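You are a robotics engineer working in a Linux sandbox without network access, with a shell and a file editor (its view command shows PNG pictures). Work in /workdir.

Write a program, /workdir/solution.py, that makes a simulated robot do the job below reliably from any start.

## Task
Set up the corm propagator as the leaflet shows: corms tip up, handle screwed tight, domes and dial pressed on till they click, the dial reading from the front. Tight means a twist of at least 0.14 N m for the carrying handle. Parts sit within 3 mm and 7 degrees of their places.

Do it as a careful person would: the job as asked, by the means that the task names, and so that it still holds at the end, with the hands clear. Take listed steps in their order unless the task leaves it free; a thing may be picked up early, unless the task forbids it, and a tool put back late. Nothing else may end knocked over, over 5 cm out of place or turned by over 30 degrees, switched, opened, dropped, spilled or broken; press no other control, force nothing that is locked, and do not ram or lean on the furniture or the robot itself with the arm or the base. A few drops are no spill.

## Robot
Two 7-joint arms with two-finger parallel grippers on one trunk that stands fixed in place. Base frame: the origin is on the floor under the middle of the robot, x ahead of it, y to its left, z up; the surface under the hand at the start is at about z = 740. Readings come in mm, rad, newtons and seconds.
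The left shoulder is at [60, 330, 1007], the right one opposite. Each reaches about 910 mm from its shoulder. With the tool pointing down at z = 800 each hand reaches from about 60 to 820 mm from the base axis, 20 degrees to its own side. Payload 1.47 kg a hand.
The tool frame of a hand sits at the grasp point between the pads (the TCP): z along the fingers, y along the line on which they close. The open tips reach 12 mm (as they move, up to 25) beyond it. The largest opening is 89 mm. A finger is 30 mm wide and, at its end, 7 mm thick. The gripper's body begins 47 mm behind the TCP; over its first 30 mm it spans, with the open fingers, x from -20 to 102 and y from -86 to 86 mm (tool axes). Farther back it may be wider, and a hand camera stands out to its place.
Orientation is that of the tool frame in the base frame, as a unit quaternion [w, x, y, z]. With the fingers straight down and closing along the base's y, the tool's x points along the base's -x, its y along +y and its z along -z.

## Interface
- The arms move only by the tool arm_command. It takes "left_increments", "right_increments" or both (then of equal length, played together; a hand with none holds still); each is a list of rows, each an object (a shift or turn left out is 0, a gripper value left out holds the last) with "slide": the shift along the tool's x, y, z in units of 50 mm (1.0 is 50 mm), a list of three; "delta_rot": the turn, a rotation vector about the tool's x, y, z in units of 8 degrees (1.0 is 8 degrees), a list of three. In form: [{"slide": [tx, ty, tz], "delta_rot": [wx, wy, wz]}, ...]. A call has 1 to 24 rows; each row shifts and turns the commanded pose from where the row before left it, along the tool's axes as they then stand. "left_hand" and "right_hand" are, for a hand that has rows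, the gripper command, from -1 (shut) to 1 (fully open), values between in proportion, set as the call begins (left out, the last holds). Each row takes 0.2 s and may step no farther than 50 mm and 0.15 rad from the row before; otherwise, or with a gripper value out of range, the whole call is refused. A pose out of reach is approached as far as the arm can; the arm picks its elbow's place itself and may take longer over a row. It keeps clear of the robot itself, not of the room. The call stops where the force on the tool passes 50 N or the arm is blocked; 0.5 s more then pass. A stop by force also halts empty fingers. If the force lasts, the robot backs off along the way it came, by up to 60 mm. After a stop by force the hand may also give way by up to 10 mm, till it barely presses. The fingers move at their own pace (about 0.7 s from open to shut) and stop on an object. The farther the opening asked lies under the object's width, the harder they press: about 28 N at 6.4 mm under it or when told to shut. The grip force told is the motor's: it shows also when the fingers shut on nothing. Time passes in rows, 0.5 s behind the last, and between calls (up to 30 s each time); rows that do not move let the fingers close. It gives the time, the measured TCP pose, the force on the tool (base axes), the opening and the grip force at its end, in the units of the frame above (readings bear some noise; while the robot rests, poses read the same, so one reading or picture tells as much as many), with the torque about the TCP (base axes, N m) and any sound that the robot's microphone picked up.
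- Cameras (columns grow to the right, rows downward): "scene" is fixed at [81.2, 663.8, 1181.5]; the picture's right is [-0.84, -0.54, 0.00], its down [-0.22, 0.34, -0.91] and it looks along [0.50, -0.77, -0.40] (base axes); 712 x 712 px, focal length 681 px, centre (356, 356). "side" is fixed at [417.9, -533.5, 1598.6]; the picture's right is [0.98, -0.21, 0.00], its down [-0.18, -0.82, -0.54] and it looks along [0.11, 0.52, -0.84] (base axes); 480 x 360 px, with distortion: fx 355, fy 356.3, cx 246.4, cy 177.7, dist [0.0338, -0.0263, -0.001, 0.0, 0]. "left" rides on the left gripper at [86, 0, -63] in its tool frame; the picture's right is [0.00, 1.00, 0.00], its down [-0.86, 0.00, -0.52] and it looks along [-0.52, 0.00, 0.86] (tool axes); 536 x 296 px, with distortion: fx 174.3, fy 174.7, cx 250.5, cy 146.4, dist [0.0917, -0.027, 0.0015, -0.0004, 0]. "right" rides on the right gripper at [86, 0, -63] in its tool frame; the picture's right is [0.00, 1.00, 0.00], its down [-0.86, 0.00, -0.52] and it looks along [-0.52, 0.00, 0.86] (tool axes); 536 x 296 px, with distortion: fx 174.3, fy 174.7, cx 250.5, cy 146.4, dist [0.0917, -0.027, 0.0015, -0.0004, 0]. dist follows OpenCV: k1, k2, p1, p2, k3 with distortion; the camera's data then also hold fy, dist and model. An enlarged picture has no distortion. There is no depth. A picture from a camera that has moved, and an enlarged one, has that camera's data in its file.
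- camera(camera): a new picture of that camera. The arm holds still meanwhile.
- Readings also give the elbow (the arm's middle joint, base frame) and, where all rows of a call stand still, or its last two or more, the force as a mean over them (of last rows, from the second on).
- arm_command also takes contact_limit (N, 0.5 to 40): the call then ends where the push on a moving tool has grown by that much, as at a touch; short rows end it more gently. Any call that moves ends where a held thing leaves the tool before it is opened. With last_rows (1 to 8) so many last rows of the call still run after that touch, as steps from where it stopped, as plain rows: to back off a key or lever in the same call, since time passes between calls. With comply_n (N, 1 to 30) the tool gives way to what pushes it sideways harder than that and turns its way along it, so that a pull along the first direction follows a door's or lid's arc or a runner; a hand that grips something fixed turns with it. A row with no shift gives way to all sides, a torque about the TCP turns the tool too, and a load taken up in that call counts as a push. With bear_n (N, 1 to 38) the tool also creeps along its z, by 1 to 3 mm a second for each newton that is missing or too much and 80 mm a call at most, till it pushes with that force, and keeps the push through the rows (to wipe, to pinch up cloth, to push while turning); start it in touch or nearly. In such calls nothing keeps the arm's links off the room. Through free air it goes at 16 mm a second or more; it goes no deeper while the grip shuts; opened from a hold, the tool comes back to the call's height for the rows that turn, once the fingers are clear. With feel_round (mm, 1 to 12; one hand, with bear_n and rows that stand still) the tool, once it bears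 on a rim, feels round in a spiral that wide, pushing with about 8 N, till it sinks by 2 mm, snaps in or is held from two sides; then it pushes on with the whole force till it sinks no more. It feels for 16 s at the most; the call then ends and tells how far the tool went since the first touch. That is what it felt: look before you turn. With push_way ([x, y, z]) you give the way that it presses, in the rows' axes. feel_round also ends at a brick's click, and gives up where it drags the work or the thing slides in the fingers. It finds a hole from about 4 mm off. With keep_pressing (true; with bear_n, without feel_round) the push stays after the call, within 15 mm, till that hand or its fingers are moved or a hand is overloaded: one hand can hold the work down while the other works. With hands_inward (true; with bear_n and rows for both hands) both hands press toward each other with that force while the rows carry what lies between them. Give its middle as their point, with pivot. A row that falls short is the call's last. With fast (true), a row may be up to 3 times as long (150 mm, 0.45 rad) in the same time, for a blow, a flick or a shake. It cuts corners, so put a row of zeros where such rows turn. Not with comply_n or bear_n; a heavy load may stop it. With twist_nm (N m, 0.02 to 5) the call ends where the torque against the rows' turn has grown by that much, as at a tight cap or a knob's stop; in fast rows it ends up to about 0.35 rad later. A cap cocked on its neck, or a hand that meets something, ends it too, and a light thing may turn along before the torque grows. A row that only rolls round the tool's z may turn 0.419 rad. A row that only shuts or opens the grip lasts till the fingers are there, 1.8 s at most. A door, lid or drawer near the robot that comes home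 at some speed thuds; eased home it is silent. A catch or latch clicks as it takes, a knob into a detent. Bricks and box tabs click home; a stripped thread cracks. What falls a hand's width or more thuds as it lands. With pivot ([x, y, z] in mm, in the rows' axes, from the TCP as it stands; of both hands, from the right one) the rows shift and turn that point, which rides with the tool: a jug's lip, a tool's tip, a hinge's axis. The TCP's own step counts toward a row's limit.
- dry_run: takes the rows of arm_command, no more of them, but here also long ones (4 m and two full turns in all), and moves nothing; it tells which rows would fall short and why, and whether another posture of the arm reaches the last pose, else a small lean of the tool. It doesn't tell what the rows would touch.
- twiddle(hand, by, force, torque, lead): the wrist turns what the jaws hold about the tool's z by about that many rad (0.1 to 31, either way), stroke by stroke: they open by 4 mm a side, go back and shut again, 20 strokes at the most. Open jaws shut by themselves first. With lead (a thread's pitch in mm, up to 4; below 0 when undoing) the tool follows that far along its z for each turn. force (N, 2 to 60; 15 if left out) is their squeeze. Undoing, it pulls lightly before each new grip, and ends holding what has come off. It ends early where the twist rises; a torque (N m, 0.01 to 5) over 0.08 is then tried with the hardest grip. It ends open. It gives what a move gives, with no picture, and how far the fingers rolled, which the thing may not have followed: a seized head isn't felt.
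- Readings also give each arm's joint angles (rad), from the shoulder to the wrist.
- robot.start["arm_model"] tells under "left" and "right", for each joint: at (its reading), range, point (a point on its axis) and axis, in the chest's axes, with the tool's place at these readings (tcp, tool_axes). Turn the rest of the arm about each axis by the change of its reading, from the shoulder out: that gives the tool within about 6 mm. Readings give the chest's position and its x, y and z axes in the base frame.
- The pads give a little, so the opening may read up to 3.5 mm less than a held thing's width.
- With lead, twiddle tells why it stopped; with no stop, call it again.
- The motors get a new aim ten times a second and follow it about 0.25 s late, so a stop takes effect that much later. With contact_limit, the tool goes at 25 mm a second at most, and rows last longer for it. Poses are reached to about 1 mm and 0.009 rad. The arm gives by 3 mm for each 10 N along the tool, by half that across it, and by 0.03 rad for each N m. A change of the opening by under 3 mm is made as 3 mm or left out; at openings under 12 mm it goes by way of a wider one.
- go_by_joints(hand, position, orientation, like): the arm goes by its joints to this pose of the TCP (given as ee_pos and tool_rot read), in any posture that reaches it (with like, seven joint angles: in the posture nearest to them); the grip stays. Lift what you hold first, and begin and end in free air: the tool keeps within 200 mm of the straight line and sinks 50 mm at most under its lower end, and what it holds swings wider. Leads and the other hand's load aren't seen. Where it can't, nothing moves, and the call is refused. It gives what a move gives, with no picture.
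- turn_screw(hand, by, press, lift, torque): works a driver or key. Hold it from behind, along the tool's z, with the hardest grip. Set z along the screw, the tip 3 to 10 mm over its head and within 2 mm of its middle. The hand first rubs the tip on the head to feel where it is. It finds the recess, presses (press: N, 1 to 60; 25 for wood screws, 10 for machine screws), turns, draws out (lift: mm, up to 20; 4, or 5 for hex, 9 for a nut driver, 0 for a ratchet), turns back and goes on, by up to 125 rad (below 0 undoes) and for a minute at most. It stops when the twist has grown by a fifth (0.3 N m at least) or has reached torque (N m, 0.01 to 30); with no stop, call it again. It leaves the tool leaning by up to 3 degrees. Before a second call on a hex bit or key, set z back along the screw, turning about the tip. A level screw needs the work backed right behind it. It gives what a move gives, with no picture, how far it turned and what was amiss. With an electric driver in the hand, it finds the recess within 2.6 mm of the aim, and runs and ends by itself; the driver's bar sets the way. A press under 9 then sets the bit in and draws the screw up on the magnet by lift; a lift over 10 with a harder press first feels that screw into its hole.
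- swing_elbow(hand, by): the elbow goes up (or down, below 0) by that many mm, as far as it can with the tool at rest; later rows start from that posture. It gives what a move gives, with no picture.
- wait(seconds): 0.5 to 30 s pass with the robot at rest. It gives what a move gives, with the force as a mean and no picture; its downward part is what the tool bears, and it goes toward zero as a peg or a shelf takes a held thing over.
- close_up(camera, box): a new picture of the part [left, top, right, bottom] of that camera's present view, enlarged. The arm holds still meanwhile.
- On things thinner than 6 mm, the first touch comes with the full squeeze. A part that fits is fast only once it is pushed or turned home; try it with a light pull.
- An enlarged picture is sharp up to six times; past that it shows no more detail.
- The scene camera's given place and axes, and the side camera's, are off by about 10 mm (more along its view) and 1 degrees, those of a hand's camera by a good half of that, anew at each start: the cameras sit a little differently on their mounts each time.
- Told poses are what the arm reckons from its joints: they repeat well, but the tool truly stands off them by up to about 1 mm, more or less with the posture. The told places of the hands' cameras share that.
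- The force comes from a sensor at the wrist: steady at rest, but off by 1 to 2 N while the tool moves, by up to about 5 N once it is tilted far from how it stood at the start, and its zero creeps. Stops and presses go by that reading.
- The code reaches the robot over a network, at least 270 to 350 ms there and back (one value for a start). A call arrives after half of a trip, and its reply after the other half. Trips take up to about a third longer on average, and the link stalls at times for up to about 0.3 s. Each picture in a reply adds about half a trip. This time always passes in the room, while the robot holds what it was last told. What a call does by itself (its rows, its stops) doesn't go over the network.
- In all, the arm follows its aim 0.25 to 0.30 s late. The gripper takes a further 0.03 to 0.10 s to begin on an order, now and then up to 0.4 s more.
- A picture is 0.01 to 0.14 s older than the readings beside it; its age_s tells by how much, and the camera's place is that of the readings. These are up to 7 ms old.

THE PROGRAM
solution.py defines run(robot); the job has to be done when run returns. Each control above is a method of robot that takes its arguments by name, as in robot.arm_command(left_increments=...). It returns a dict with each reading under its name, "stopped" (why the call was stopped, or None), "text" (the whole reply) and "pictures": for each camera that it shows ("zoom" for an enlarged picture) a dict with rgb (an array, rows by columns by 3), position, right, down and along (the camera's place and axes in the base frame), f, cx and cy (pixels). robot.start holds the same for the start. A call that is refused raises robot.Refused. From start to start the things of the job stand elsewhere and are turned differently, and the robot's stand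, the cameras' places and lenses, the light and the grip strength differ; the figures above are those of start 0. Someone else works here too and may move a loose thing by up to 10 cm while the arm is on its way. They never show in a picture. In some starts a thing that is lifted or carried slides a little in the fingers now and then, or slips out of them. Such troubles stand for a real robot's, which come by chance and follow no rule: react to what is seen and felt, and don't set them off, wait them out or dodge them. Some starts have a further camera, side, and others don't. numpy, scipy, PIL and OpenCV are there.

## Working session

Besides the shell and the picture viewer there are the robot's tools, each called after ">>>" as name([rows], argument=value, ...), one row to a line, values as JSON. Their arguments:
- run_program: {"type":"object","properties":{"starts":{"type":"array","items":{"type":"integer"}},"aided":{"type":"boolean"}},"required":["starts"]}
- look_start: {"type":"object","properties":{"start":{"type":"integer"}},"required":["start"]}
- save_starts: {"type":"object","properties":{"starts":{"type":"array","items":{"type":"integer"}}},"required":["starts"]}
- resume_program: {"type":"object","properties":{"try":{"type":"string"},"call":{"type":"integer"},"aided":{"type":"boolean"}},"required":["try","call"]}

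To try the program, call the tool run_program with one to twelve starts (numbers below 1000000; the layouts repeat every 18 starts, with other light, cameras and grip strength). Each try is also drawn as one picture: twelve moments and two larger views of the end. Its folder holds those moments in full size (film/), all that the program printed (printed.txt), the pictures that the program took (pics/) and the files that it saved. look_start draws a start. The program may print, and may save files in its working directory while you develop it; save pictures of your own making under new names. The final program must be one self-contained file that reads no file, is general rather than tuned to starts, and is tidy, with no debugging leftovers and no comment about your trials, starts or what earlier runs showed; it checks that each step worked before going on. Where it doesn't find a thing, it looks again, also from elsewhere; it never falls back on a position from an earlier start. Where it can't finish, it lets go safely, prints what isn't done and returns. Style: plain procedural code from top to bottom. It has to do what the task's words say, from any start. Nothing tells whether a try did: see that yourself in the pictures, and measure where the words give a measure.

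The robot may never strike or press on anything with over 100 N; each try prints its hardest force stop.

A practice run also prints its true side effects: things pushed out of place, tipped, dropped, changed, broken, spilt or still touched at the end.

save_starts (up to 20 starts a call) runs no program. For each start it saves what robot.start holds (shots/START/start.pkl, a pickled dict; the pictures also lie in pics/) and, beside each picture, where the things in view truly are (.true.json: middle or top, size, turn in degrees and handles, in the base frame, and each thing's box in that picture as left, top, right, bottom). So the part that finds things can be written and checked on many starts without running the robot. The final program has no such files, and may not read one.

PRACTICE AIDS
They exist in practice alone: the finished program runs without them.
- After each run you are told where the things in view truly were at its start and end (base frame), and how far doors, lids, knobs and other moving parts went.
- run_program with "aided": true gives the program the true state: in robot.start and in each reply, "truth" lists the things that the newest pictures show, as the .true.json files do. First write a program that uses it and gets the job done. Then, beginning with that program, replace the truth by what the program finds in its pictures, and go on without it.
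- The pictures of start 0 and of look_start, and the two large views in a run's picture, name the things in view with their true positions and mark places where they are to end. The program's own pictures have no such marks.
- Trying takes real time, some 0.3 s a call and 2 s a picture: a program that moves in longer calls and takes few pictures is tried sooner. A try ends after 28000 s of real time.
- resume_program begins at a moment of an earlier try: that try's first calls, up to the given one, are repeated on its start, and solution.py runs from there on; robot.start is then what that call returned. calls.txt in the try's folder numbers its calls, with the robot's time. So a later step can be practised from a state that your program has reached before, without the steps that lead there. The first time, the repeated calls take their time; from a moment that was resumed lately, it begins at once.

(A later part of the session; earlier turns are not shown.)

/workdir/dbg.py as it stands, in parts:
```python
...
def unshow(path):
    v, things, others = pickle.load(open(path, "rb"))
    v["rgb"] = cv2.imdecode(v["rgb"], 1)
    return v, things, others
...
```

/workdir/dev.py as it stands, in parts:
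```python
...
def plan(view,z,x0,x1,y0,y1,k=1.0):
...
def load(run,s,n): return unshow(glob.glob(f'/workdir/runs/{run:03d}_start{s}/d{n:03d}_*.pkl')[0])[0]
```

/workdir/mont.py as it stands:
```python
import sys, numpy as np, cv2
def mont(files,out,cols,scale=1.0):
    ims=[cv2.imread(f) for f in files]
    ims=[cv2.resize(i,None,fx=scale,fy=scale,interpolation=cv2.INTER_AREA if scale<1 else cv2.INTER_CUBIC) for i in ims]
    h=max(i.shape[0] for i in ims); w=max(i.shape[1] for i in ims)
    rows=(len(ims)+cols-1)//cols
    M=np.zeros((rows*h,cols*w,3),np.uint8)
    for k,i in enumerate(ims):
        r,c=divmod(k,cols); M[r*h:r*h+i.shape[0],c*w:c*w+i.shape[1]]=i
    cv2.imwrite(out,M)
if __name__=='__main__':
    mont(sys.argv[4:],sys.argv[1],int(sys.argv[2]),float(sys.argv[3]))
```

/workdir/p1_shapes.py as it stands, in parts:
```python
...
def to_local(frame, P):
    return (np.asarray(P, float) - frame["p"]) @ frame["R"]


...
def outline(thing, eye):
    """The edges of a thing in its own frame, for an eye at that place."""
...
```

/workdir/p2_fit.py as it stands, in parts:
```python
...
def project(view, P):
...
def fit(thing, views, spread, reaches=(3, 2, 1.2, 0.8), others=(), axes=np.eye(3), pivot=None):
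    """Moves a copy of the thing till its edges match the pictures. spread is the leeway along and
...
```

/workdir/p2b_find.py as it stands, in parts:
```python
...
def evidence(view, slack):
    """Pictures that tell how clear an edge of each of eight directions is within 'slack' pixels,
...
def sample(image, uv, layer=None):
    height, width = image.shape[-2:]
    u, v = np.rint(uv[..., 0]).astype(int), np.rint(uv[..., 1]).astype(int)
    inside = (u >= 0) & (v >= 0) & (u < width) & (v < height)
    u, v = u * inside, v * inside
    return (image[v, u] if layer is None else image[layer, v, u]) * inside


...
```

```bash
cd /workdir && cat p4_plan.py p5_look.py p6_base.py x12.py dbg.py
```

```text
# ---------------------------------------------------------------- keeping clear
def seated():
    base = STATE["base"]
    return [dict(part, p=to_world(base, part["p"]), R=base["R"] @ part["R"]) for part in STATE["seated"]]


def carried(hand):
    arm = ARMS[hand]
    return dict(arm["held"], p=to_world(arm, arm["held"]["p"]), R=arm["R"] @ arm["held"]["R"])


def columns(but=None):
    """All that stands on the table as upright cylinders (x, y, top, radius), except at one spot."""
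    trays = list(STATE["trays"].values())
    found = [(max(tray["p"][0] for tray in trays) + TRAY[0] + 25 + 9000, 0, 1100, 9000)]
    for thing in [STATE["base"]] + trays + seated() + sum(STATE["loose"].values(), []):
        found += [tuple(to_world(thing, c[:3])) + (c[3],) for c in COLUMNS[thing["kind"]]]
    found = np.array(found)
    return found if but is None else found[np.linalg.norm(found[:, :2] - but[:2], axis=1) > 17]


def hand_points(gap, held=None):
    """Points all over the gripper and what it holds, in the tool frame."""
    points = []
    for middle, half in hand_boxes(gap):
        ticks = [np.linspace(-h, h, int(h / 5) + 2) for h in half[:2]] + [[half[2], max(-half[2], half[2] - 20)]]
        points.append(middle + np.stack(np.meshgrid(*ticks), -1).reshape(-1, 3))
    if held:
        points.append(to_world(held, disc(0, max(c[3] + np.hypot(c[0], c[1]) for c in COLUMNS[held["kind"]]), 16)))
    return np.vstack(points)


def clearance(points, p, R, things):
    things = things[np.linalg.norm(things[:, :2] - p[:2], axis=1) - things[:, 3] < 190]
    P = (points @ R.T + p)[:, None]
    beside = np.hypot(P[..., 0] - things[:, 0], P[..., 1] - things[:, 1]) - things[:, 3]
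    return np.min(np.maximum(beside, P[..., 2] - things[:, 2]), initial=99)


def travel(hand, p, yaw, tilt, gap=None):
    """Goes up, across and down to a pose, no higher than it takes to clear everything."""
    arm, p = ARMS[hand], np.array(p, float)
    yaw, R = wrist_yaw(hand, p, yaw), orient(yaw, tilt)
    points, things = hand_points(max(arm["gap"], gap or 0), arm.get("held")), columns()
    for z in np.arange(max(arm["aim"][2], p[2]), 1100, 8):
        start = within_reach(hand, np.r_[arm["aim"][:2], z], arm["aim_R"])
        end = within_reach(hand, np.r_[p[:2], z], R)
        shares = np.linspace(0, 1, int(np.linalg.norm(end - start) / 15 + abs(yaw - arm["yaw"]) / 10) + 2)
        if all(clearance(points, start + s * (end - start), orient(arm["yaw"] + s * (yaw - arm["yaw"]),
                         arm["tilt"] + s * (tilt - arm["tilt"])), things) > 12 for s in shares):
            break
    legs = [(start, arm["yaw"], arm["tilt"], None), (end, yaw, tilt, gap), (p, yaw, tilt, None)]
    for i, (q, q_yaw, q_tilt, q_gap) in enumerate(legs):
        if i == 1 or np.linalg.norm(q - arm["aim"]) > 0.5:
            reply = move(hand, q, q_yaw, q_tilt, q_gap, step=30 if arm.get("held") else 45)
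            st(hand, "travel")  #dbg
            if reply["stopped"]:
                return False
    return True


def rise(hand, by, **options):
    arm = ARMS[hand]
    return move(hand, within_reach(hand, arm["aim"] + by * UP, arm["aim_R"], 642), **options)


def park(hand):
    """Takes the hand out of the way, and straightens out an arm that has wound itself up."""
    arm, p, yaw = ARMS[hand], np.array([340, 430 * SIDE[hand], 1010.0]), 50 * SIDE[hand]
    if np.linalg.norm(arm["p"] - p) > 20:
        travel(hand, p, yaw, 0) if "base" in STATE and len(STATE["trays"]) == 2 else move(hand, p, yaw, 0)
    if abs(arm["joints"][2]) > 1.0:
        x, y, z, w = Rot.from_matrix(arm["R"]).as_quat()
        like = [-np.radians(SIDE[hand] * heading(hand, p)), 0.1, 0, 2.2, 0, 1.2, -2.6]
        note(STATE["robot"].go_by_joints(hand=hand, position=p.tolist(), orientation=[w, x, y, z], like=like))
        take_aim_from_reading(hand)
        st(hand, "unwound")  #dbg


def use(hand):
    """Makes room for this hand."""
    park("left" if hand == "right" else "right")
    if abs(ARMS[hand]["joints"][2]) > 1.0:
        park(hand)


def grip_point(thing, yaw, tilt):
    """Where the TCP goes to hold a thing that stands upright."""
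    tips, width, _ = GRIPS[thing["kind"]]
    lean = np.sin(np.radians(tilt))
    return thing["p"] + turn(yaw) @ (20 * lean, 0, tips + 15 * abs(lean)) - tip_z(width) * orient(yaw, tilt)[:, 2]


def comfort(hand, thing, yaw, tilt, points, things):
    """How good a pose for taking or leaving a thing is; below -50 it can't be used."""
    p, R = grip_point(thing, yaw, tilt), orient(yaw, tilt)
    span = stretch(hand, p + 45 * UP, R)
    roll = abs(wrap(yaw - heading(hand, p) - 180))
    if span > 642 or roll > 165:
        return -99
    room = clearance(points, p, R, things)
    return min(room, 14) - 0.25 * max(span - 605, 0) - 0.2 * max(roll - 155, 0) - 0.01 * (180 - roll) - 99 * (room < 1.5)


def plan(parts, goal):
    """The part, hand, tilt and the two yaws that make the easiest move to the goal."""
    kind, best = goal["kind"], (-50, None)
    points, at_goal = hand_points(GRIPS[kind][2]), columns(goal["p"])
    for hand in ARMS:
        for tilt in [0] if kind == "handle" else [0, 5, -5, 10, -10, 15, -15, 20, -20, 25, -25, 30, -30]:
            if 28 - 0.5 * abs(tilt) < best[0]:
                break
            yaws = yaw_of(goal["R"]) + np.arange(0, 360, 180 if kind == "label" else 10)
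            if kind == "handle":
                yaws = np.array([heading(hand, goal["p"]) - 22])
            ends = np.array([comfort(hand, goal, yaw, tilt, points, at_goal) for yaw in yaws])
            for part in parts if ends.max() > -50 else []:
                at_part = columns(part["p"])
                own = yaw_of(part["R"]) + np.arange(0, 360, 180 if kind == "label" else 10)
                starts = np.array([comfort(hand, part, yaw, tilt, points, at_part) for yaw in own])
                score = starts[:, None] + ends - 0.5 * abs(tilt) - 99 * (kind == "dial" and 1 - np.eye(36))
                i, j = np.unravel_index(score.argmax(), score.shape)
                if score[i, j] > best[0]:
                    best = (score[i, j], (part, hand, tilt, own[i], yaws[j]))
    print("plan", kind, round(best[0], 1), best[1] and (best[1][0]["p"].round(), best[1][1:]))  #dbg
    return best[1]


# ---------------------------------------------------------------- looking round
KIT = {"brown tray": {"cup": 4, "dark corm": 2, "pale corm": 2},
       "purple tray": {"dial": 1, "handle": 1, "dome": 4, "white label": 2, "black label": 2}}
NEAR_HAND = {"brown tray": "left", "purple tray": "right"}
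LEAST_SCORE = {"cup": 0.45, "dial": 0.55, "handle": 0.4, "dome": 0.48, "corm": 0.27, "label": 0.2}
# Swing of the hand, and how far it stands back and up, for a first look and for further ones.
VIEWPOINTS = [(20, 110, 255), (50, 110, 255), (25, 60, 215), (80, 100, 290)]


def look_from(hand, target, swing, back, height, tilt=12):
    yaw = heading(hand, target) + SIDE[hand] * swing
    p = within_reach(hand, target + turn(yaw) @ (-back, 0, height), orient(yaw, tilt), 625)
    if len(STATE["trays"]) == 2:
        travel(hand, p, yaw, tilt, OPEN)
    else:
        move(hand, p, wrist_yaw(hand, p, yaw), tilt, OPEN)


def match_fingers(hand, picture, shifts):
    """Shifts the camera's mount till the fingers are where the picture shows them."""
    arm, origin = ARMS[hand], {"kind": "hand", "p": np.zeros(3), "R": np.eye(3), "gap": picture["hands"][0]["gap"]}
    view = dict(picture, **arm["mount"])
    fingers = max((fit(dict(origin, p=np.array(shift, float)), [view], (8, 8, 8, 0, 0, 0.7), (4, 2.5, 1.5, 0.8))
                   for shift in shifts), key=lambda f: f["match"])
    arm["mount"] = {"p": to_local(fingers, view["p"]), "R": fingers["R"].T @ view["R"]}
    show("fingers", dict(picture, **arm["mount"]), [dict(origin, match=fingers["match"])]); print(hand, "mount", arm["mount"]["p"].round(2), "%.2f" % fingers["match"])  #dbg
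    return fingers["match"]


def spot_base(view, middle, half):
    """The base, if the picture shows it within 'half' of 'middle'."""
    found = search(view, "base", np.r_[middle[:2], TABLE], (half, half), 6, [turn(a) for a in range(0, 360, 5)], 3)
    fits = []
    for base in found:
        parts = [dict(part, p=to_world(base, part["p"]), R=base["R"] @ part["R"]) for part in STATE["seated"]]
        fits.append(fit(base, [view], (10, 10, 3, 0, 0, 5), (7, 4, 2.5, 1.5), parts))
    base = max(fits, key=lambda b: b["match"] * b["score"])
    show("spot", view, [base]); print("spot", [(round(float(b["score"]), 2), round(b["match"], 2)) for b in fits], fmt(base))  #dbg
    return base if base["match"] > 0.55 and base["score"] > 0.25 else None


def calibrate(hand):
    """Finds out how the hand's camera sits: its place from the fingers, its lean from the level base."""
    arm, middle = ARMS[hand], np.array([640, 30, TABLE])
    for swing, _, _ in VIEWPOINTS:
        pictures = []
        for back, height in ((260, 300), (150, 290)):
            look_from(hand, middle, swing, back, height, 0)
            pictures.append(look(hand, to_world(arm, ball(0, 85))))
        fingers = dict(pictures[0], rgb=np.max([view["rgb"] for view in pictures], 0))
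        if match_fingers(hand, fingers, 7 * (np.indices((3, 3, 3)).reshape(3, -1).T - 1)) < 0.7:
            continue
        base = spot_base(look(hand, ball(middle, 500)), middle, 220)
        if not base:
            continue
        look_from(hand, base["p"], swing, 50, 190, 5)
        view = look(hand, to_world(base, rectangle((0, -15, 25), 115, 90)[:, :3]))
        for reaches in ((7, 4, 2.5, 1.5, 1), (3, 1.5, 1), (1.5, 1)):
            base = fit(base, [view], (10, 10, 10, 1, 1, 3), reaches)
            level = Rot.align_vectors([UP], [base["R"][:, 2]])[0].as_matrix()
            arm["mount"]["R"] = arm["R"].T @ level @ view["R"]
            match_fingers(hand, fingers, [(0, 0, 0)])
            before, view = view, hand_view(hand, view)
            base = dict(base, p=to_world(view, to_local(before, base["p"])), R=view["R"] @ before["R"].T @ base["R"])
        show("cal", view, [base]); print("cal", fmt(base))  #dbg
        if base["match"] > 0.7:
            uv = project(view, to_world(base, disc(PLATE, 78, 60)))
            white = np.median([sample(view["rgb"][..., k], uv[in_picture(view, uv)]) for k in range(3)], 1)
            arm["white"] = white / white.mean()
            STATE["base"] = dict(base, R=turn(yaw_of(base["R"])))
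            return
    raise RuntimeError("the base wasn't found, or the %s camera couldn't be set by it" % hand)


def find_tray(name):
    hand = NEAR_HAND[name]
    middle = np.array([STATE["base"]["p"][0] - 30, STATE["base"]["p"][1] + 290 * SIDE[hand], TABLE])
    for swing, _, _ in VIEWPOINTS:
        look_from(hand, middle, swing, 130, 310, 0)
        view = look(hand, ball(middle, 600))
        tray = search(view, name, middle, (160, 140), 6, [turn(a) for a in range(-24, 25, 4)], 1)[0]
        tray = fit(tray, [view], (10, 10, 0, 0, 0, 5), (8, 5, 3, 2))
        show("tray", view, [tray]); print(name, fmt(tray), tray["score"], table_edge(view, tray))  #dbg
        if tray["score"] > 0.5 and tray["match"] > 0.6:
            STATE["trays"][name] = dict(tray, edge=table_edge(view, tray))
            return
    raise RuntimeError("the %s wasn't found" % name)


def survey(tray_name, viewpoint):
    """Looks over a tray and notes the loose parts that stand there."""
    hand, tray = NEAR_HAND[tray_name], STATE["trays"][tray_name]
    use(hand)
    look_from(hand, tray["p"], *viewpoint)
    half = np.add(TRAY, -10 if viewpoint == VIEWPOINTS[0] else 60)
    view = look(hand, to_world(tray, [(i * half[0], j * half[1], z) for i, j in CORNERS for z in (0, 50)]))
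    found = []
    for name, count in KIT[tray_name].items():
        count -= sum(part["name"] == name for part in STATE["seated"])
        turns = [turn(90 + a) for a in ((-20, 0, 20) if "label" in name else (0,))]
        for part in search(view, name, tray["p"] + 4 * UP, half + 5, 3, turns, count + 3) if count else []:
            sight = part["p"] + 15 * UP + np.arange(-150, 150, 4)[:, None] * unit(part["p"] + 15 * UP - view["p"])
            taken = any(distance(other, sight).min() < 1 for other in found + seated())
            part = fit(part, [view], (4, 4, 0, 0, 0, 10 * ("label" in name)), (3, 2, 1.5))
            print("   ", name, part["p"].round(), "%.2f %.2f" % (part["score"], part["match"]), taken, count) if part["score"] > 0.7 * LEAST_SCORE[part["kind"]] and count and not taken and (part["score"] < 1.3 * LEAST_SCORE[part["kind"]]) else 0  #dbg
            if count and not taken and part["score"] > LEAST_SCORE[part["kind"]] and part["match"] > 0.4:
                found.append(dict(part, R=turn(needle_yaw(view, part)[0])) if name == "dial" else part)
                count -= 1
        print("    missing", name, count) if count else 0  #dbg
    show("survey", view, found)  #dbg
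    STATE["loose"][tray_name] = found


def find_base(hand):
    """Looks for the base again, round where it was last seen."""
    for swing, _, _ in VIEWPOINTS:
        look_from(hand, STATE["base"]["p"], swing, 60, 260, 5)
        view = look(hand, ball(STATE["base"]["p"], 380))
        base = fit(STATE["base"], [view], (10, 10, 0.5, 0, 0, 5), (7, 4, 2.5, 1.5), seated())
        show("refind", view, [base]); print("refind", fmt(base))  #dbg
        base = base if base["match"] > 0.75 else spot_base(view, STATE["base"]["p"], 130)
        if base:
            STATE["base"] = base
            return
    raise RuntimeError("the base wasn't found again")


# ---------------------------------------------------------------- setting the base straight
def base_at(middle, yaw):
    """The base with the middle of its plate at that spot."""
    return {"kind": "base", "p": np.r_[middle[:2], TABLE] + turn(yaw) @ (0, 15, 0), "R": turn(yaw)}


def way_home():
    """Poses that lead the base, between the trays, to the table's edge with its front toward the robot."""
    base, trays = STATE["base"], STATE["trays"].values()
    edge = max(STATE["trays"]["purple tray"]["edge"], 350)
    ys = np.arange(*sorted(tray["p"][1] for tray in trays), 2)

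    def room(P):
        return min(distance(tray, P).min() for tray in trays)

    plate = rectangle((0, -15, 8), 120, 97.5, step=15)[:, :3]
    spare = np.array([room(to_world(base_at((edge + 104, y), -90), plate)) for y in ys])
    home = (edge + 104, min(ys[spare >= min(spare.max(), 14)], key=abs), -90)
    yaw = -90 + wrap(yaw_of(base["R"]) + 90)
    stops = [np.r_[to_world(base, (0, -15, 0))[:2], yaw], home]
    if abs(yaw + 90) > 12:
        spot = max(((x, y) for x in edge + np.arange(130, 200, 10) for y in ys), key=lambda q: room(np.r_[q, TABLE + 8]))
        stops[1:1] = [spot + (yaw,), spot + (-90,)]
        print("turning room", room(np.r_[spot, TABLE + 8]) - 153)  #dbg
    way = [stops[0]]
    for a, b in zip(np.array(stops), np.array(stops[1:])):
        way += list(np.linspace(a, b, int(np.linalg.norm((b - a) * (1, 1, 2)) / 12) + 2)[1:])
    return np.array(way)


def slot_grip(pose, slot, flip, tilt):
    """TCP and yaw for holding the base by a label slot; pose is the plate's middle and its yaw."""
    yaw = pose[2] + flip
    return grip_point({"kind": "slot", "p": to_world(base_at(pose, pose[2]), slot)}, yaw, tilt), yaw


def drag_base():
    """Slides the base home, as far as one grip on a label slot will do. Tells whether it was home already."""
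    way = way_home()
    print("base from", way[0].round(1), "to", way[-1].round(1), len(way))  #dbg
    if way[0, 0] < way[-1, 0] + 8 and way[0, 0] > way[-1, 0] - 12 and abs(way[0, 1] - way[-1, 1]) < 10 and abs(way[0, 2] + 90) < 5:
        return True
    options, points = [], hand_points(GRIPS["slot"][2])
    for hand in ARMS:
        for slot in SLOTS:
            for flip, tilt in [(f, t) for f in (0, 180) for t in (0, 15, -15)]:
                grips = [slot_grip(pose, slot, flip, tilt) for pose in way]
                whole = wrist_yaw(hand, *grips[0]) - grips[0][1]
                spans = [stretch(hand, p + 40 * UP, orient(yaw, tilt)) for p, yaw in grips]
                rolls = [abs(yaw + whole - heading(hand, p) - 180 * SIDE[hand]) for p, yaw in grips]
                count = int(np.argmax(np.r_[(np.array(spans) > 635) | (np.array(rolls) > 162), True]))
                things = columns(to_world(STATE["base"], slot))
                if count > 1 and clearance(points, grips[0][0], orient(grips[0][1], tilt), things) > 4:
                    options.append((count - max(spans[:count]) / 1000 - abs(tilt) / 20, count, hand, slot, flip, tilt))
    if not options:
        raise RuntimeError("the base is out of reach")
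    _, count, hand, slot, flip, tilt = max(options, key=lambda option: option[0])
    print("drag", count, hand, slot, flip, tilt)  #dbg
    arm = ARMS[hand]
    use(hand)
    p, yaw = slot_grip(way[0], slot, flip, tilt)
    travel(hand, p + 45 * UP, yaw, tilt, GRIPS["slot"][2])
    if see_base(hand, to_world(STATE["base"], slot)):
        start = np.r_[to_world(STATE["base"], (0, -15, 0))[:2], way[0, 2] + wrap(yaw_of(STATE["base"]["R"]) - way[0, 2])]
        p, yaw = slot_grip(start, slot, flip, tilt)
        whole = wrist_yaw(hand, p, yaw) - yaw
        move(hand, p + 25 * UP, yaw + whole)
        if not move(hand, p, step=4, contact_limit=6)["stopped"]:
            move(hand, gap=0)
            st(hand, "slot shut")  #dbg
            if abs(arm["gap"] - GRIPS["slot"][1]) < 2.5:
                grips = [slot_grip(pose, slot, flip, tilt) for pose in way[1:count]]
                follow(hand, [(p, yaw + whole, tilt) for p, yaw in grips])
                st(hand, "dragged")  #dbg
                STATE["base"] = base_at(way[count - 1], way[count - 1, 2])
        move(hand, gap=GRIPS["slot"][2])
        rise(hand, 40)
    find_base(hand)
    return False


def see_base(hand, spot):
    """Takes a close look at the base round a spot, and tells whether it is about where it was."""
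    others = seated() + ([carried(hand)] if ARMS[hand].get("held") else [])
    view = look(hand, ball(spot, 170))
    base = fit(STATE["base"], [view], (4, 4, 0.7, 0.1, 0.1, 1.5), (5, 3, 2, 1.2, 0.8), others)
    show("base", view, [base], others); print("see", fmt(base), "moved", (base["p"] - STATE["base"]["p"]).round(1))  #dbg
    if base["match"] > 0.6:
        STATE["base"] = dict(base, R=turn(yaw_of(base["R"])))
    return base["match"] > 0.6


def run(robot):
    begin(robot)
    for hand in ARMS:
        park(hand)
    for name, hand in NEAR_HAND.items():
        use(hand)
        calibrate(hand)
        find_tray(name)
    for name in ("purple tray", "brown tray"):
        survey(name, VIEWPOINTS[0])
    for attempt in range(5):
        if drag_base(): break
    checkpoint("home")


import pickle, time
DBG = {"n": 0}
def overlay(view, things, k=1.5, others=None):
    im = cv2.resize(np.ascontiguousarray(view["rgb"][..., ::-1]), None, fx=k, fy=k, interpolation=cv2.INTER_CUBIC)
    for t in things:
        E = visible_edges(view, t, others if others is not None else [])
        for u in (project(view, E[:, :3]) if len(E) else []):
            cv2.circle(im, (int(((u[0] + .5) * k - .5) * 16), int(((u[1] + .5) * k - .5) * 16)), 16, (0, 0, 255), -1, cv2.LINE_AA, 4)
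    return np.ascontiguousarray(im[::-1, ::-1])
def show(tag, view, things, others=None):
    DBG["n"] += 1
    im = overlay(view, things, others=others)
    cv2.putText(im, f"{DBG['n']} {tag} " + " ".join(f"{t.get('match', 0):.2f}" for t in things[:4]), (4, 18), 0, 0.6, (255, 255, 0), 2)
    cv2.imwrite(f"d{DBG['n']:03d}_{tag}.jpg", im, [1, 88])
    v = dict(view, rgb=cv2.imencode(".png", view["rgb"])[1])
    pickle.dump((v, things, others), open(f"d{DBG['n']:03d}_{tag}.pkl", "wb"))
def unshow(path):
    v, things, others = pickle.load(open(path, "rb"))
    v["rgb"] = cv2.imdecode(v["rgb"], 1)
    return v, things, others
def fmt(t):
    return f"{t['kind']} {np.round(t['p'], 2).tolist()} yaw {yaw_of(t['R']):.2f} lean {lean_of(t['R']):.2f} match {t.get('match', 0):.2f}/{t.get('count', 0)}"
def st(h, tag=""):
    a = ARMS[h]; r = STATE["reply"]
    extra = [l for l in r["text"].split("\n") if not any(k in l for k in ("_ee_pos", "_tool_rot", "_ft_force", "_torque", "_finger_gap", "_gripper_force", "_joint a", "_elbow", "chest", "time_s", "mean force", "allow a turn"))]
    print("  ", tag, r["time_s"], a["p"].round(1).tolist(), "e", (a["p"] - a["aim"]).round(1).tolist(), "yaw %.1f" % a["yaw"], "F", a["force"].round(1).tolist(), "T", r[h + "_torque"], "gap", a["gap"], r[h + "_gripper_force"], "j3,7", a["joints"][2], a["joints"][6], (r["stopped"] or "")[:90], [e[:150] for e in extra if not e.startswith(("stops so far", "stopped in row"))])
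def checkpoint(tag, **more):
    pickle.dump((ARMS, {k: v for k, v in STATE.items() if k not in ("robot", "reply")}, more), open(f"cp_{tag}.pkl", "wb")); print("CHECKPOINT", tag, STATE["reply"]["time_s"])
def restore(robot, path):
    import glob
    arms, state, more = pickle.load(open(glob.glob("/workdir/runs/" + path)[0], "rb"))
    for h in ARMS: ARMS[h].update(arms[h])
    STATE.update(state); STATE["robot"] = robot
    note(robot.wait(seconds=0.5))
    return more
```

```bash
cd /workdir && cat dev.py sheet.py; cat runs/022_start10/printed.txt | cut -c1-220; ls runs/022_start22 runs/022_start10
```

```text
import sys; sys.path.insert(0,"/workdir")
import glob,sys,pickle
exec(open('/workdir/p1_shapes.py').read()+open('/workdir/p2_fit.py').read()+open('/workdir/p2b_find.py').read()+open('/workdir/dbg.py').read())
from mont import mont
def views(run,tag): return [unshow(f)[0] for f in sorted(glob.glob(f'/workdir/runs/{run:03d}_*/d*_{tag}.pkl'))]
def T(kind,x,y,z=744,yaw=0): return {"kind":kind,"p":np.array([x,y,z],float),"R":turn(yaw)}
def tile(ims,cols,out='/workdir/v/s.png',scale=None):
    h,w=ims[0].shape[:2]; scale=scale or min(1,1600/cols/w)
    ims=[cv2.resize(i,(int(w*scale),int(h*scale)),interpolation=cv2.INTER_AREA) for i in ims]
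    while len(ims)%cols: ims.append(ims[0]*0)
    cv2.imwrite(out,np.vstack([np.hstack(ims[i:i+cols]) for i in range(0,len(ims),cols)]))
def rims(t,vs,circles,reach=1.0,others=(),self_hide=True):
    """fit (z,r) of circles + xy + per-view shift"""
    from scipy.optimize import least_squares
    C=np.array([c[:2] for c in circles],float); xy=t["p"][:2].copy(); sh=np.zeros((len(vs),3))
    for rch in (reach,reach,0.7,0.5):
        obs=[]
        for vi,v in enumerate(vs):
            for ci,c in enumerate(circles):
                o=np.r_[xy,t["p"][2]]+sh[vi]
                E=circle(o+C[ci,0]*UP,C[ci,1],c[2],90)
                a=np.arange(90)*2*np.pi/90
                toward=unit((v["p"]-o)[:2])@np.array([np.cos(a),np.sin(a)])
                k=in_picture(v,project(v,E[:,:3]))&~hidden(v,E[:,:3],v["hands"]+list(others),0.5)
                if c[3]=='near': k&=toward>0.15
                if c[3]=='far': k&=toward<-0.15
                if not k.any(): continue
                f,n,w,s=find_edges(v,E[k],rch); obs.append((vi,ci,a[k],f,n,w,s))
        def res(x):
            c=x[:C.size].reshape(-1,2); q=x[C.size:C.size+2]; s3=x[C.size+2:].reshape(-1,3); out=[s3.ravel()/0.3*0.6]
            for vi,ci,a,f,n,w,s in obs:
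                P=np.r_[q,t["p"][2]]+s3[vi]+np.c_[c[ci,1]*np.cos(a),c[ci,1]*np.sin(a),c[ci,0]+0*a]
                out.append(((project(vs[vi],P)-f)*n).sum(1)/s*np.sqrt(w))
            return np.concatenate(out)
        r=least_squares(res,np.r_[C.ravel(),xy,sh.ravel()],loss='cauchy',f_scale=0.15); x=r.x
        C=x[:C.size].reshape(-1,2); xy=x[C.size:C.size+2]; sh=x[C.size+2:].reshape(-1,3)
    print(t["kind"],xy.round(2),'shifts',sh.round(2).tolist())
    for ci,c in enumerate(circles): print('   ',c,'->',C[ci].round(2),'w %.2f'%np.mean(np.concatenate([o[5] for o in obs if o[1]==ci])))
    ims=[]
    for vi,v in enumerate(vs):
        k=2;im=cv2.resize(np.ascontiguousarray(v["rgb"][...,::-1]),None,fx=k,fy=k,interpolation=cv2.INTER_CUBIC)
        for o in obs:
            if o[0]!=vi: continue
            a=o[2][::2];c=C[o[1]]
            for u in project(v,np.r_[xy,t["p"][2]]+sh[vi]+np.c_[c[1]*np.cos(a),c[1]*np.sin(a),c[0]+0*a]):
                cv2.circle(im,(int(((u[0]+.5)*k-.5)*16),int(((u[1]+.5)*k-.5)*16)),14,(0,0,255),-1,cv2.LINE_AA,4)
        ims.append(im[::-1,::-1][:,240:-240])
    return ims
def plan(view,z,x0,x1,y0,y1,k=1.0):
    xs=np.arange(x1,x0,-1/k); ys=np.arange(y1,y0,-1/k)
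    P=np.stack(np.broadcast_arrays(xs[:,None],ys[None],z),-1)
    uv=project(view,P).astype(np.float32)
    im=cv2.remap(np.ascontiguousarray(view['rgb'][...,::-1]),uv[...,0],uv[...,1],cv2.INTER_CUBIC)
    for x in range(int(np.ceil(x0/50)*50),int(x1),50):
        r=int(round((x1-x)*k)); cv2.line(im,(0,r),(8,r),(0,255,255)); cv2.putText(im,str(x),(8,r+4),0,.35,(0,255,255))
    for y in range(int(np.ceil(y0/50)*50),int(y1),50):
        c=int(round((y1-y)*k)); cv2.line(im,(c,0),(c,8),(0,255,255)); cv2.putText(im,str(y),(c-12,18),0,.35,(0,255,255))
    return im
def load(run,s,n): return unshow(glob.glob(f'/workdir/runs/{run:03d}_start{s}/d{n:03d}_*.pkl')[0])[0]
import sys,glob,cv2,numpy as np
from mont import mont
run=sorted(glob.glob(f'runs/{int(sys.argv[1]):03d}_*'))[0]
pat=sys.argv[2] if len(sys.argv)>2 else '*'
fs=[]
for p in pat.split(','):
    if '-' in p and p.replace('-','').isdigit():
        a,b=map(int,p.split('-')); fs+=[f for i in range(a,b+1) for f in glob.glob(f'{run}/d{i:03d}_*.jpg')]
    elif p.isdigit(): fs+=glob.glob(f'{run}/d{int(p):03d}_*.jpg')
    else: fs+=sorted(glob.glob(f'{run}/d*_{p}.jpg'))
cols=int(sys.argv[3]) if len(sys.argv)>3 else 3
mont(fs,'v/s.png',cols,min(1,1600/cols/804)); print(len(fs))
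left mount [ 84.93  -4.3  -60.4 ] 1.00
spot [(0.82, 0.93), (0.53, 0.35), (0.5, 0.33)] base [616.56, 9.29, 742.07] yaw 87.07 lean 0.00 match 0.93/640
left mount [ 84.28  -4.3  -61.3 ] 1.00
left mount [ 84.29  -4.22 -61.3 ] 1.00
left mount [ 84.27  -4.23 -61.32] 1.00
cal base [615.48, 9.98, 739.63] yaw 87.15 lean 0.00 match 0.98/640
brown tray tray [607.16, 313.13, 740.0] yaw -3.87 lean 0.00 match 0.90/118 0.8073171 412.19435109584197
right mount [ 84.79   2.45 -55.72] 1.00
spot [(0.79, 0.85), (0.51, 0.32), (0.48, 0.3)] base [617.47, 6.78, 741.81] yaw 86.91 lean 0.00 match 0.85/640
right mount [ 84.14   0.74 -56.66] 1.00
right mount [ 84.15   0.5  -56.65] 1.00
right mount [ 84.16   0.44 -56.65] 1.00
cal base [614.96, 10.1, 738.79] yaw 87.41 lean 0.00 match 0.98/640
purple tray tray [612.93, -260.2, 740.0] yaw 0.15 lean 0.00 match 0.99/118 0.78957534 411.6193035379655
   travel 40.9 [505.6, -236.2, 1050.7] e [-0.1, -0.4, 0.7] yaw -12.8 F [-0.4, -0.5, 0.3] T [0.06, -0.05, 0.0] gap 88.8 0.0 j3,7 -0.848 -2.372  []
   travel 42.6 [505.5, -236.1, 995.3] e [-0.2, -0.3, 0.3] yaw -12.8 F [-0.2, -0.6, 0.4] T [0.09, -0.01, 0.02] gap 88.8 0.1 j3,7 -0.892 -2.361  []
    dome [ 627. -305.  744.] 0.58 0.86 False 1
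   travel 46.1 [505.7, -236.1, 1009.8] e [0.0, -0.3, -0.2] yaw -12.8 F [0.0, -0.2, 0.0] T [0.03, 0.01, 0.0] gap 88.8 0.0 j3,7 -0.876 -2.367  []
   travel 48.6 [339.7, -429.9, 1009.6] e [-0.3, 0.1, -0.4] yaw -50.0 F [-0.1, 0.1, 0.1] T [-0.01, -0.03, -0.01] gap 88.8 0.0 j3,7 -0.714 -2.044  []
   travel 50.9 [502.4, 278.0, 1009.7] e [-0.3, -0.7, -0.3] yaw 18.2 F [-0.1, 0.1, 0.1] T [-0.01, -0.01, 0.0] gap 88.8 0.0 j3,7 -0.679 -2.41  []
   travel 52.4 [502.7, 279.1, 994.6] e [0.0, 0.4, -0.4] yaw 18.2 F [-0.1, 0.2, 0.0] T [-0.01, -0.02, 0.01] gap 88.8 0.1 j3,7 -0.689 -2.41  []
turning room 12.181837145790155
base from [629.9   9.4  87.4] to [ 5.156e+02 -2.000e-01 -9.000e+01] 43
drag 43 right [-100.  -42.   16.] 180 0
   travel 55.1 [502.7, 278.1, 1009.1] e [0.0, -0.6, -0.9] yaw 18.2 F [0.2, 0.1, -0.1] T [-0.01, 0.01, 0.0] gap 88.8 0.0 j3,7 -0.677 -2.412  []
   travel 57.3 [339.6, 429.3, 1009.3] e [-0.4, -0.7, -0.7] yaw 50.0 F [0.1, 0.0, 0.1] T [0.0, 0.0, 0.01] gap 88.8 0.1 j3,7 -0.632 -2.143  []
   travel 61.0 [652.9, -91.5, 1009.7] e [0.5, 0.2, -0.3] yaw -92.6 F [-0.2, 0.1, 0.1] T [-0.02, -0.03, 0.0] gap 25.6 0.2 j3,7 -0.691 -1.337  []
   travel 63.2 [653.2, -92.5, 828.9] e [0.8, -0.8, -0.0] yaw -92.6 F [-0.1, 0.1, 0.1] T [-0.02, 0.0, 0.0] gap 25.6 0.0 j3,7 -0.646 -1.421  []
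see base [614.68, 9.75, 738.92] yaw 87.37 lean 0.02 match 0.97/290 moved [-0.3 -0.3  0.1]
   slot shut 69.6 [652.4, -92.7, 784.0] e [0.3, -0.6, 0.1] yaw -92.6 F [0.9, 0.2, 0.1] T [-0.02, -0.06, -0.01] gap 10.8 28.3 j3,7 -0.604 -1.436  []
   dragged 80.1 [490.8, 98.7, 783.7] e [2.2, -1.1, -0.2] yaw -270.0 F [1.8, 1.0, 0.4] T [0.0, -0.03, 0.43] gap 12.3 28.2 j3,7 -1.058 1.817  []
   travel 85.3 [490.6, 98.7, 1000.0] e [2.0, -1.1, 0.0] yaw -270.0 F [0.2, 0.0, 0.3] T [0.01, 0.04, -0.01] gap 26.4 0.0 j3,7 -1.243 1.96  []
   travel 95.2 [474.3, -17.5, 999.4] e [1.6, -1.8, -0.6] yaw 15.0 F [0.0, 0.1, 0.4] T [-0.01, 0.01, -0.01] gap 88.8 0.0 j3,7 -0.571 -2.77  []
refind base [532.33, -1.1, 737.69] yaw -90.21 lean 0.00 match 0.35/640
spot [(0.84, 0.89), (0.45, 0.42), (0.44, 0.4)] base [541.2, 1.51, 739.35] yaw -84.61 lean 0.00 match 0.89/640
base from [ 5.263e+02  1.000e-01 -8.460e+01] to [ 5.156e+02 -2.000e-01 -9.000e+01] 3
drag 3 left [-100.  -42.   16.] 0 0
   travel 98.6 [474.3, -17.0, 1009.4] e [1.6, -1.3, -0.6] yaw 15.0 F [-0.1, 0.2, 0.4] T [-0.02, 0.0, -0.01] gap 88.8 0.0 j3,7 -0.567 -2.766  []
   travel 102.0 [341.5, -431.1, 1009.5] e [1.5, -1.1, -0.5] yaw -50.0 F [0.3, 0.6, 0.3] T [-0.08, 0.04, -0.01] gap 88.8 0.0 j3,7 -0.691 -2.087  []
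   travel 110.4 [490.4, 96.7, 1009.6] e [0.4, -0.4, -0.4] yaw 275.4 F [0.0, 0.1, 0.6] T [-0.01, -0.02, 0.01] gap 25.6 0.1 j3,7 0.274 2.169  []
   travel 112.7 [490.0, 97.1, 828.5] e [0.0, -0.0, -0.4] yaw 275.4 F [-0.3, -0.1, 0.3] T [0.01, -0.07, 0.0] gap 25.6 0.1 j3,7 0.25 2.229  []
see base [541.86, 1.26, 739.25] yaw -84.83 lean 0.04 match 0.89/390 moved [ 0.7 -0.3 -0.1]
   slot shut 119.5 [491.3, 97.3, 783.6] e [0.3, 0.2, -0.3] yaw 275.2 F [-0.5, -0.2, 0.7] T [0.26, -0.01, 0.05] gap 10.8 28.4 j3,7 0.227 2.251  []
   dragged 121.2 [489.4, 100.0, 783.8] e [0.8, 0.2, -0.1] yaw 270.0 F [1.4, 0.9, 0.4] T [0.04, -0.04, 0.27] gap 11.2 27.7 j3,7 0.237 2.176  []
   travel 126.4 [488.4, 100.0, 999.1] e [-0.2, 0.2, -0.9] yaw 270.0 F [0.0, -0.2, 0.4] T [0.03, -0.02, 0.01] gap 26.0 0.1 j3,7 0.265 2.068  []
   travel 136.3 [473.1, 15.3, 999.7] e [0.4, -0.1, -0.3] yaw -15.1 F [-0.2, -0.1, 0.5] T [0.01, -0.03, 0.01] gap 88.8 0.1 j3,7 0.546 -2.688  []
refind base [532.44, 0.81, 739.28] yaw -89.29 lean 0.00 match 0.98/640
base from [517.4   0.6 -89.3] to [ 5.156e+02 -2.000e-01 -9.000e+01] 2
CHECKPOINT home 136.3
runs/022_start10:
calls.txt
cp_home.pkl
d001_fingers.jpg
d001_fingers.pkl
d002_spot.jpg
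d002_spot.pkl
d003_fingers.jpg
d003_fingers.pkl
d004_fingers.jpg
d004_fingers.pkl
d005_fingers.jpg
d005_fingers.pkl
d006_cal.jpg
d006_cal.pkl
d007_tray.jpg
d007_tray.pkl
d008_fingers.jpg
d008_fingers.pkl
d009_spot.jpg
d009_spot.pkl
d010_fingers.jpg
d010_fingers.pkl
d011_fingers.jpg
d011_fingers.pkl
d012_fingers.jpg
d012_fingers.pkl
d013_cal.jpg
d013_cal.pkl
d014_tray.jpg
d014_tray.pkl
d015_survey.jpg
d015_survey.pkl
d016_survey.jpg
d016_survey.pkl
d017_base.jpg
d017_base.pkl
d018_refind.jpg
d018_refind.pkl
d019_spot.jpg
d019_spot.pkl
d020_base.jpg
d020_base.pkl
d021_refind.jpg
d021_refind.pkl
film
film.png
pics
printed.txt
solution.py

runs/022_start22:
calls.txt
d001_fingers.jpg
d001_fingers.pkl
d002_spot.jpg
d002_spot.pkl
d003_fingers.jpg
d003_fingers.pkl
d004_fingers.jpg
d004_fingers.pkl
d005_fingers.jpg
d005_fingers.pkl
d006_cal.jpg
d006_cal.pkl
d007_tray.jpg
d007_tray.pkl
d008_fingers.jpg
d008_fingers.pkl
d009_fingers.jpg
d009_fingers.pkl
d010_fingers.jpg
d010_fingers.pkl
d011_fingers.jpg
d011_fingers.pkl
film
film.png
pics
printed.txt
solution.py
```

View /workdir/start0/pics/000_scene.png

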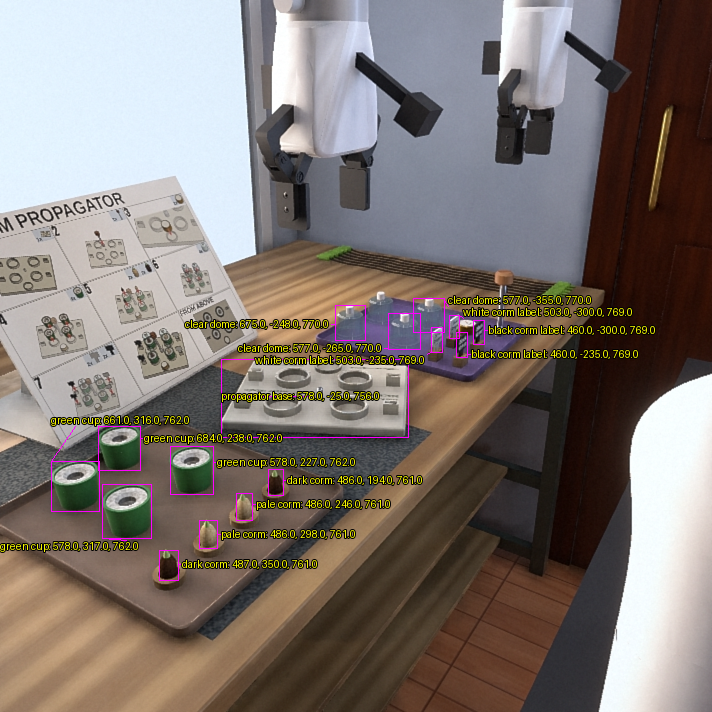

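```bash
cd /workdir && cat runs/022_start22/printed.txt | cut -c1-200; python3 -c "
from mont import mont
import glob
mont(sorted(glob.glob('runs/022_start22/d*_fingers.jpg'))[3:],'v/s.png',2,0.9)"
```

```text
left mount [ 89.9   -7.12 -69.41] 1.00
spot [(0.78, 0.7), (0.61, 0.34), (0.55, 0.34)] base [755.31, -31.81, 740.66] yaw -90.06 lean 0.00 match 0.70/640
left mount [ 89.51  -7.7  -69.82] 1.00
left mount [ 89.49  -7.79 -69.87] 1.00
left mount [ 89.47  -7.77 -69.83] 1.00
cal base [754.7, -29.09, 740.58] yaw -90.09 lean 0.00 match 0.98/640
brown tray tray [663.7, 262.62, 740.0] yaw 3.46 lean 0.00 match 0.89/118 0.7158595 492.5491029547994
right mount [ 95.43  -3.01 -56.26] 0.66
right mount [ 98.77  -6.13 -62.75] 0.58
right mount [100.31  -7.38 -62.2 ] 0.66
right mount [100.51  -3.47 -56.06] 0.65
Traceback (most recent call last):
  File "solution.py", line 972, in run
    calibrate(hand)
    ~~~~~~~~~^^^^^^
  File "solution.py", line 818, in calibrate
    raise RuntimeError("the base wasn't found, or the %s camera couldn't be set by it" % hand)
RuntimeError: the base wasn't found, or the right camera couldn't be set by it
```

View /workdir/v/s.png

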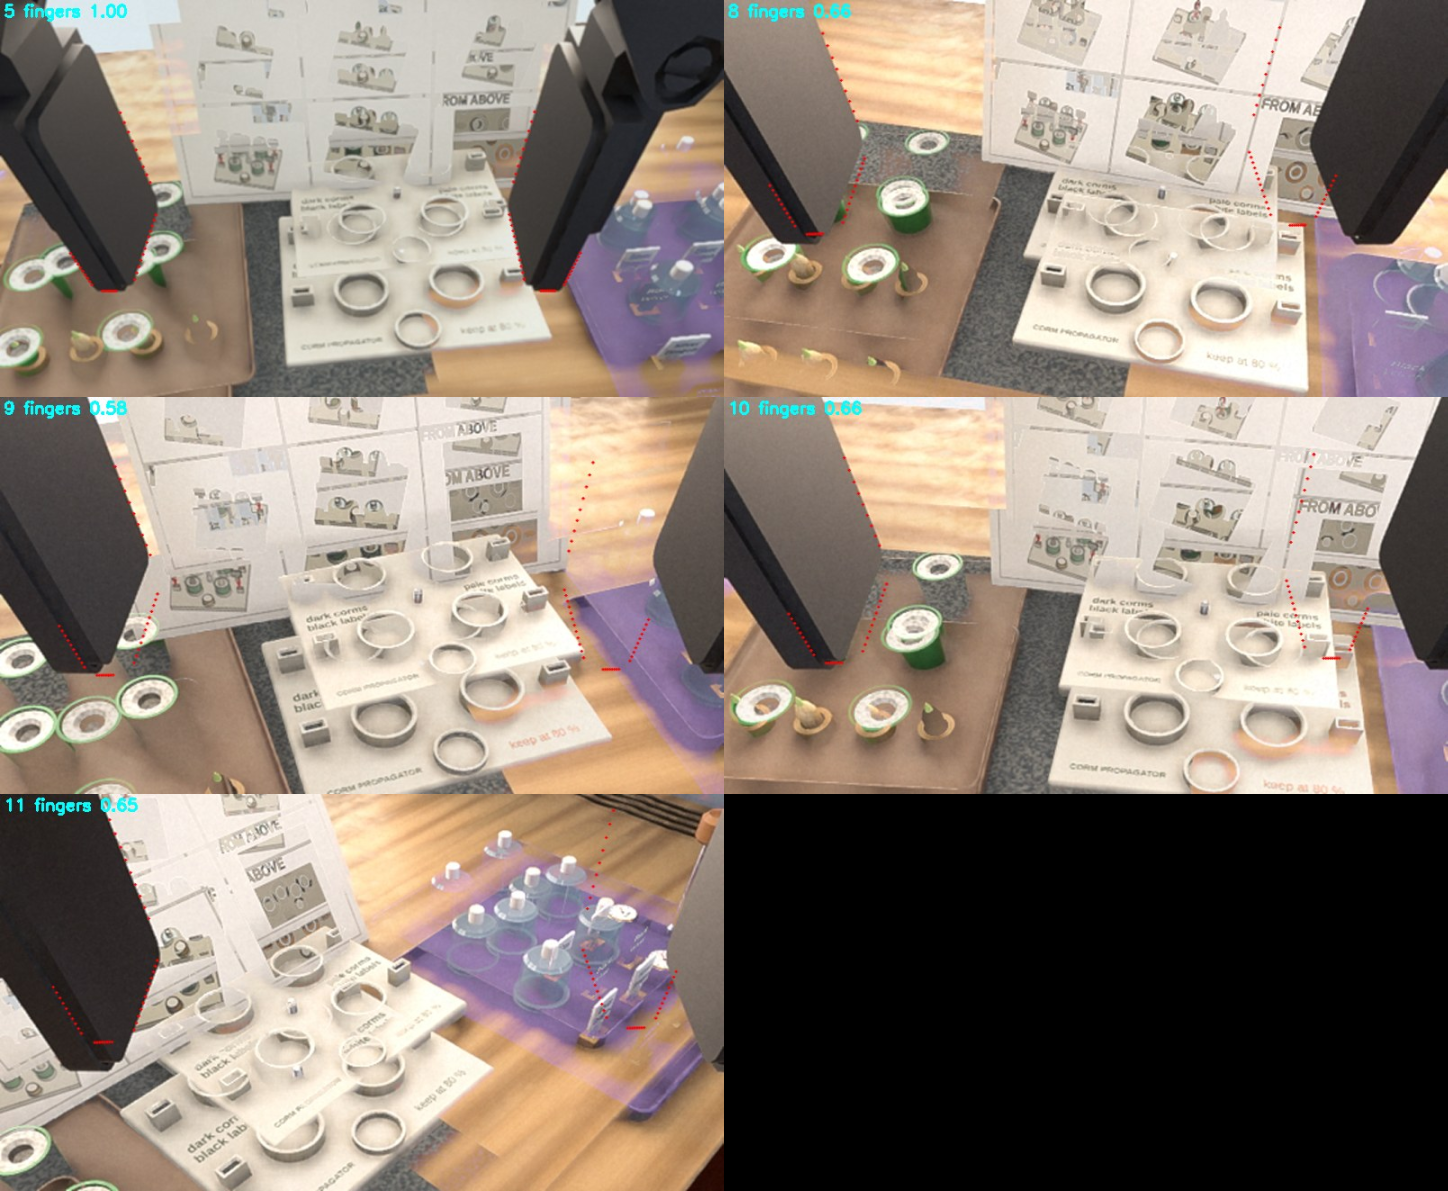

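```bash
cd /workdir && cat > /tmp/t1.py <<'E'
from dev import *
import time
def rough_mount(view, origin):
    edges, _ = evidence(view, 1.2 * view["f"] / 120)
    shifts = (np.indices((17, 17, 31)).reshape(3, -1).T - (8, 8, 15)) * 2.0 @ view["R"].T
    E = outline(origin, None)[::2]
    uv = project(view, shifts[:, None] + E[:, :3])
    way = project(view, shifts[:, None] + E[:, :3] + E[:, 3:6]) - uv
    layer = np.rint(np.arctan2(-way[..., 0], way[..., 1]) * 8 / np.pi).astype(int) % 8
    score = sample(edges, uv, layer).mean(1)
    o=np.argsort(-score)[:12]
    return shifts[o], score[o]
ims=[]
for f in sorted(glob.glob('runs/02[0-2]_*/d*_fingers.pkl')):
    v,th,_=unshow(f)
    n=int(f.split('/d')[1][:3])
    if n not in (1,8,10): continue
    origin={"kind":"hand","p":np.zeros(3),"R":np.eye(3),"gap":th[0]["gap"]}
    old=v["p"].copy()
    v["p"]=np.array([86,0,-63.]); v["hands"]=[]
    t=time.time()
    sh,sc=rough_mount(v,origin)
    fs=[fit(dict(origin,p=s),[v],(8,8,8,0,0,0.7),(4,2.5,1.5,0.8)) for s in sh]
    b=max(fs,key=lambda f:f["match"])
    print(f,old.round(1),to_local(b,v["p"]).round(1),sc[:1].round(2),[round(x["match"],2) for x in fs][:6],round(time.time()-t,1))
E
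PYTHONPATH=. python3 /tmp/t1.py
```

```text
Traceback (most recent call last):
  File "/tmp/t1.py", line 1, in <module>
    from dev import *
  File "/workdir/dev.py", line 3, in <module>
    exec(open('/workdir/p1_shapes.py').read()+open('/workdir/p2_fit.py').read()+open('/workdir/p2b_find.py').read()+open('/workdir/dbg.py').read())
    ~~~~^^^^^^^^^^^^^^^^^^^^^^^^^^^^^^^^^^^^^^^^^^^^^^^^^^^^^^^^^^^^^^^^^^^^^^^^^^^^^^^^^^^^^^^^^^^^^^^^^^^^^^^^^^^^^^^^^^^^^^^^^^^^^^^^^^^^^^^^^^^
  File "<string>", line 2, in <module>
ModuleNotFoundError: No module named 'cv2'
```

```bash
cd /workdir && echo $PYTHONPATH; cp /tmp/t1.py t1.py; python3 t1.py
```

```text
runs/022_start10/d001_fingers.pkl [ 84.9  -4.3 -60.4] [ 84.9  -4.3 -60.4] [0.85] [1.0, 1.0, 1.0, 1.0, 1.0, 1.0] 0.2
runs/022_start10/d008_fingers.pkl [ 84.8   2.5 -55.7] [ 84.8   2.5 -55.7] [0.8] [1.0, 1.0, 1.0, 1.0, 1.0, 1.0] 0.2
runs/022_start10/d010_fingers.pkl [ 84.1   0.7 -56.7] [ 84.2   0.6 -56.6] [0.82] [1.0, 1.0, 1.0, 1.0, 1.0, 1.0] 0.2
runs/022_start22/d001_fingers.pkl [ 89.9  -7.1 -69.4] [ 89.9  -7.1 -69.4] [0.82] [1.0, 1.0, 1.0, 1.0, 1.0, 1.0] 0.2
runs/022_start22/d008_fingers.pkl [ 95.4  -3.  -56.3] [ 79.7   0.7 -46.1] [0.74] [0.92, 0.95, 0.95, 0.95, 0.92, 0.67] 0.2
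runs/022_start22/d010_fingers.pkl [100.3  -7.4 -62.2] [ 79.6   0.7 -46.1] [0.67] [1.0, 1.0, 0.6, 1.0, 1.0, 0.71] 0.2
```

```bash
cd /workdir && cat > t1.py <<'E'
from dev import *
a=plan(load(22,10,14),740,350,760,-450,-50,1.3); b=plan(load(22,10,7),740,350,760,100,500,1.3)
c=plan(load(22,10,21),740,350,760,-200,200,1.3)
cv2.imwrite('v/s.png',np.hstack([b,c,a]))
E
python3 t1.py
```

```text
(no output)
```

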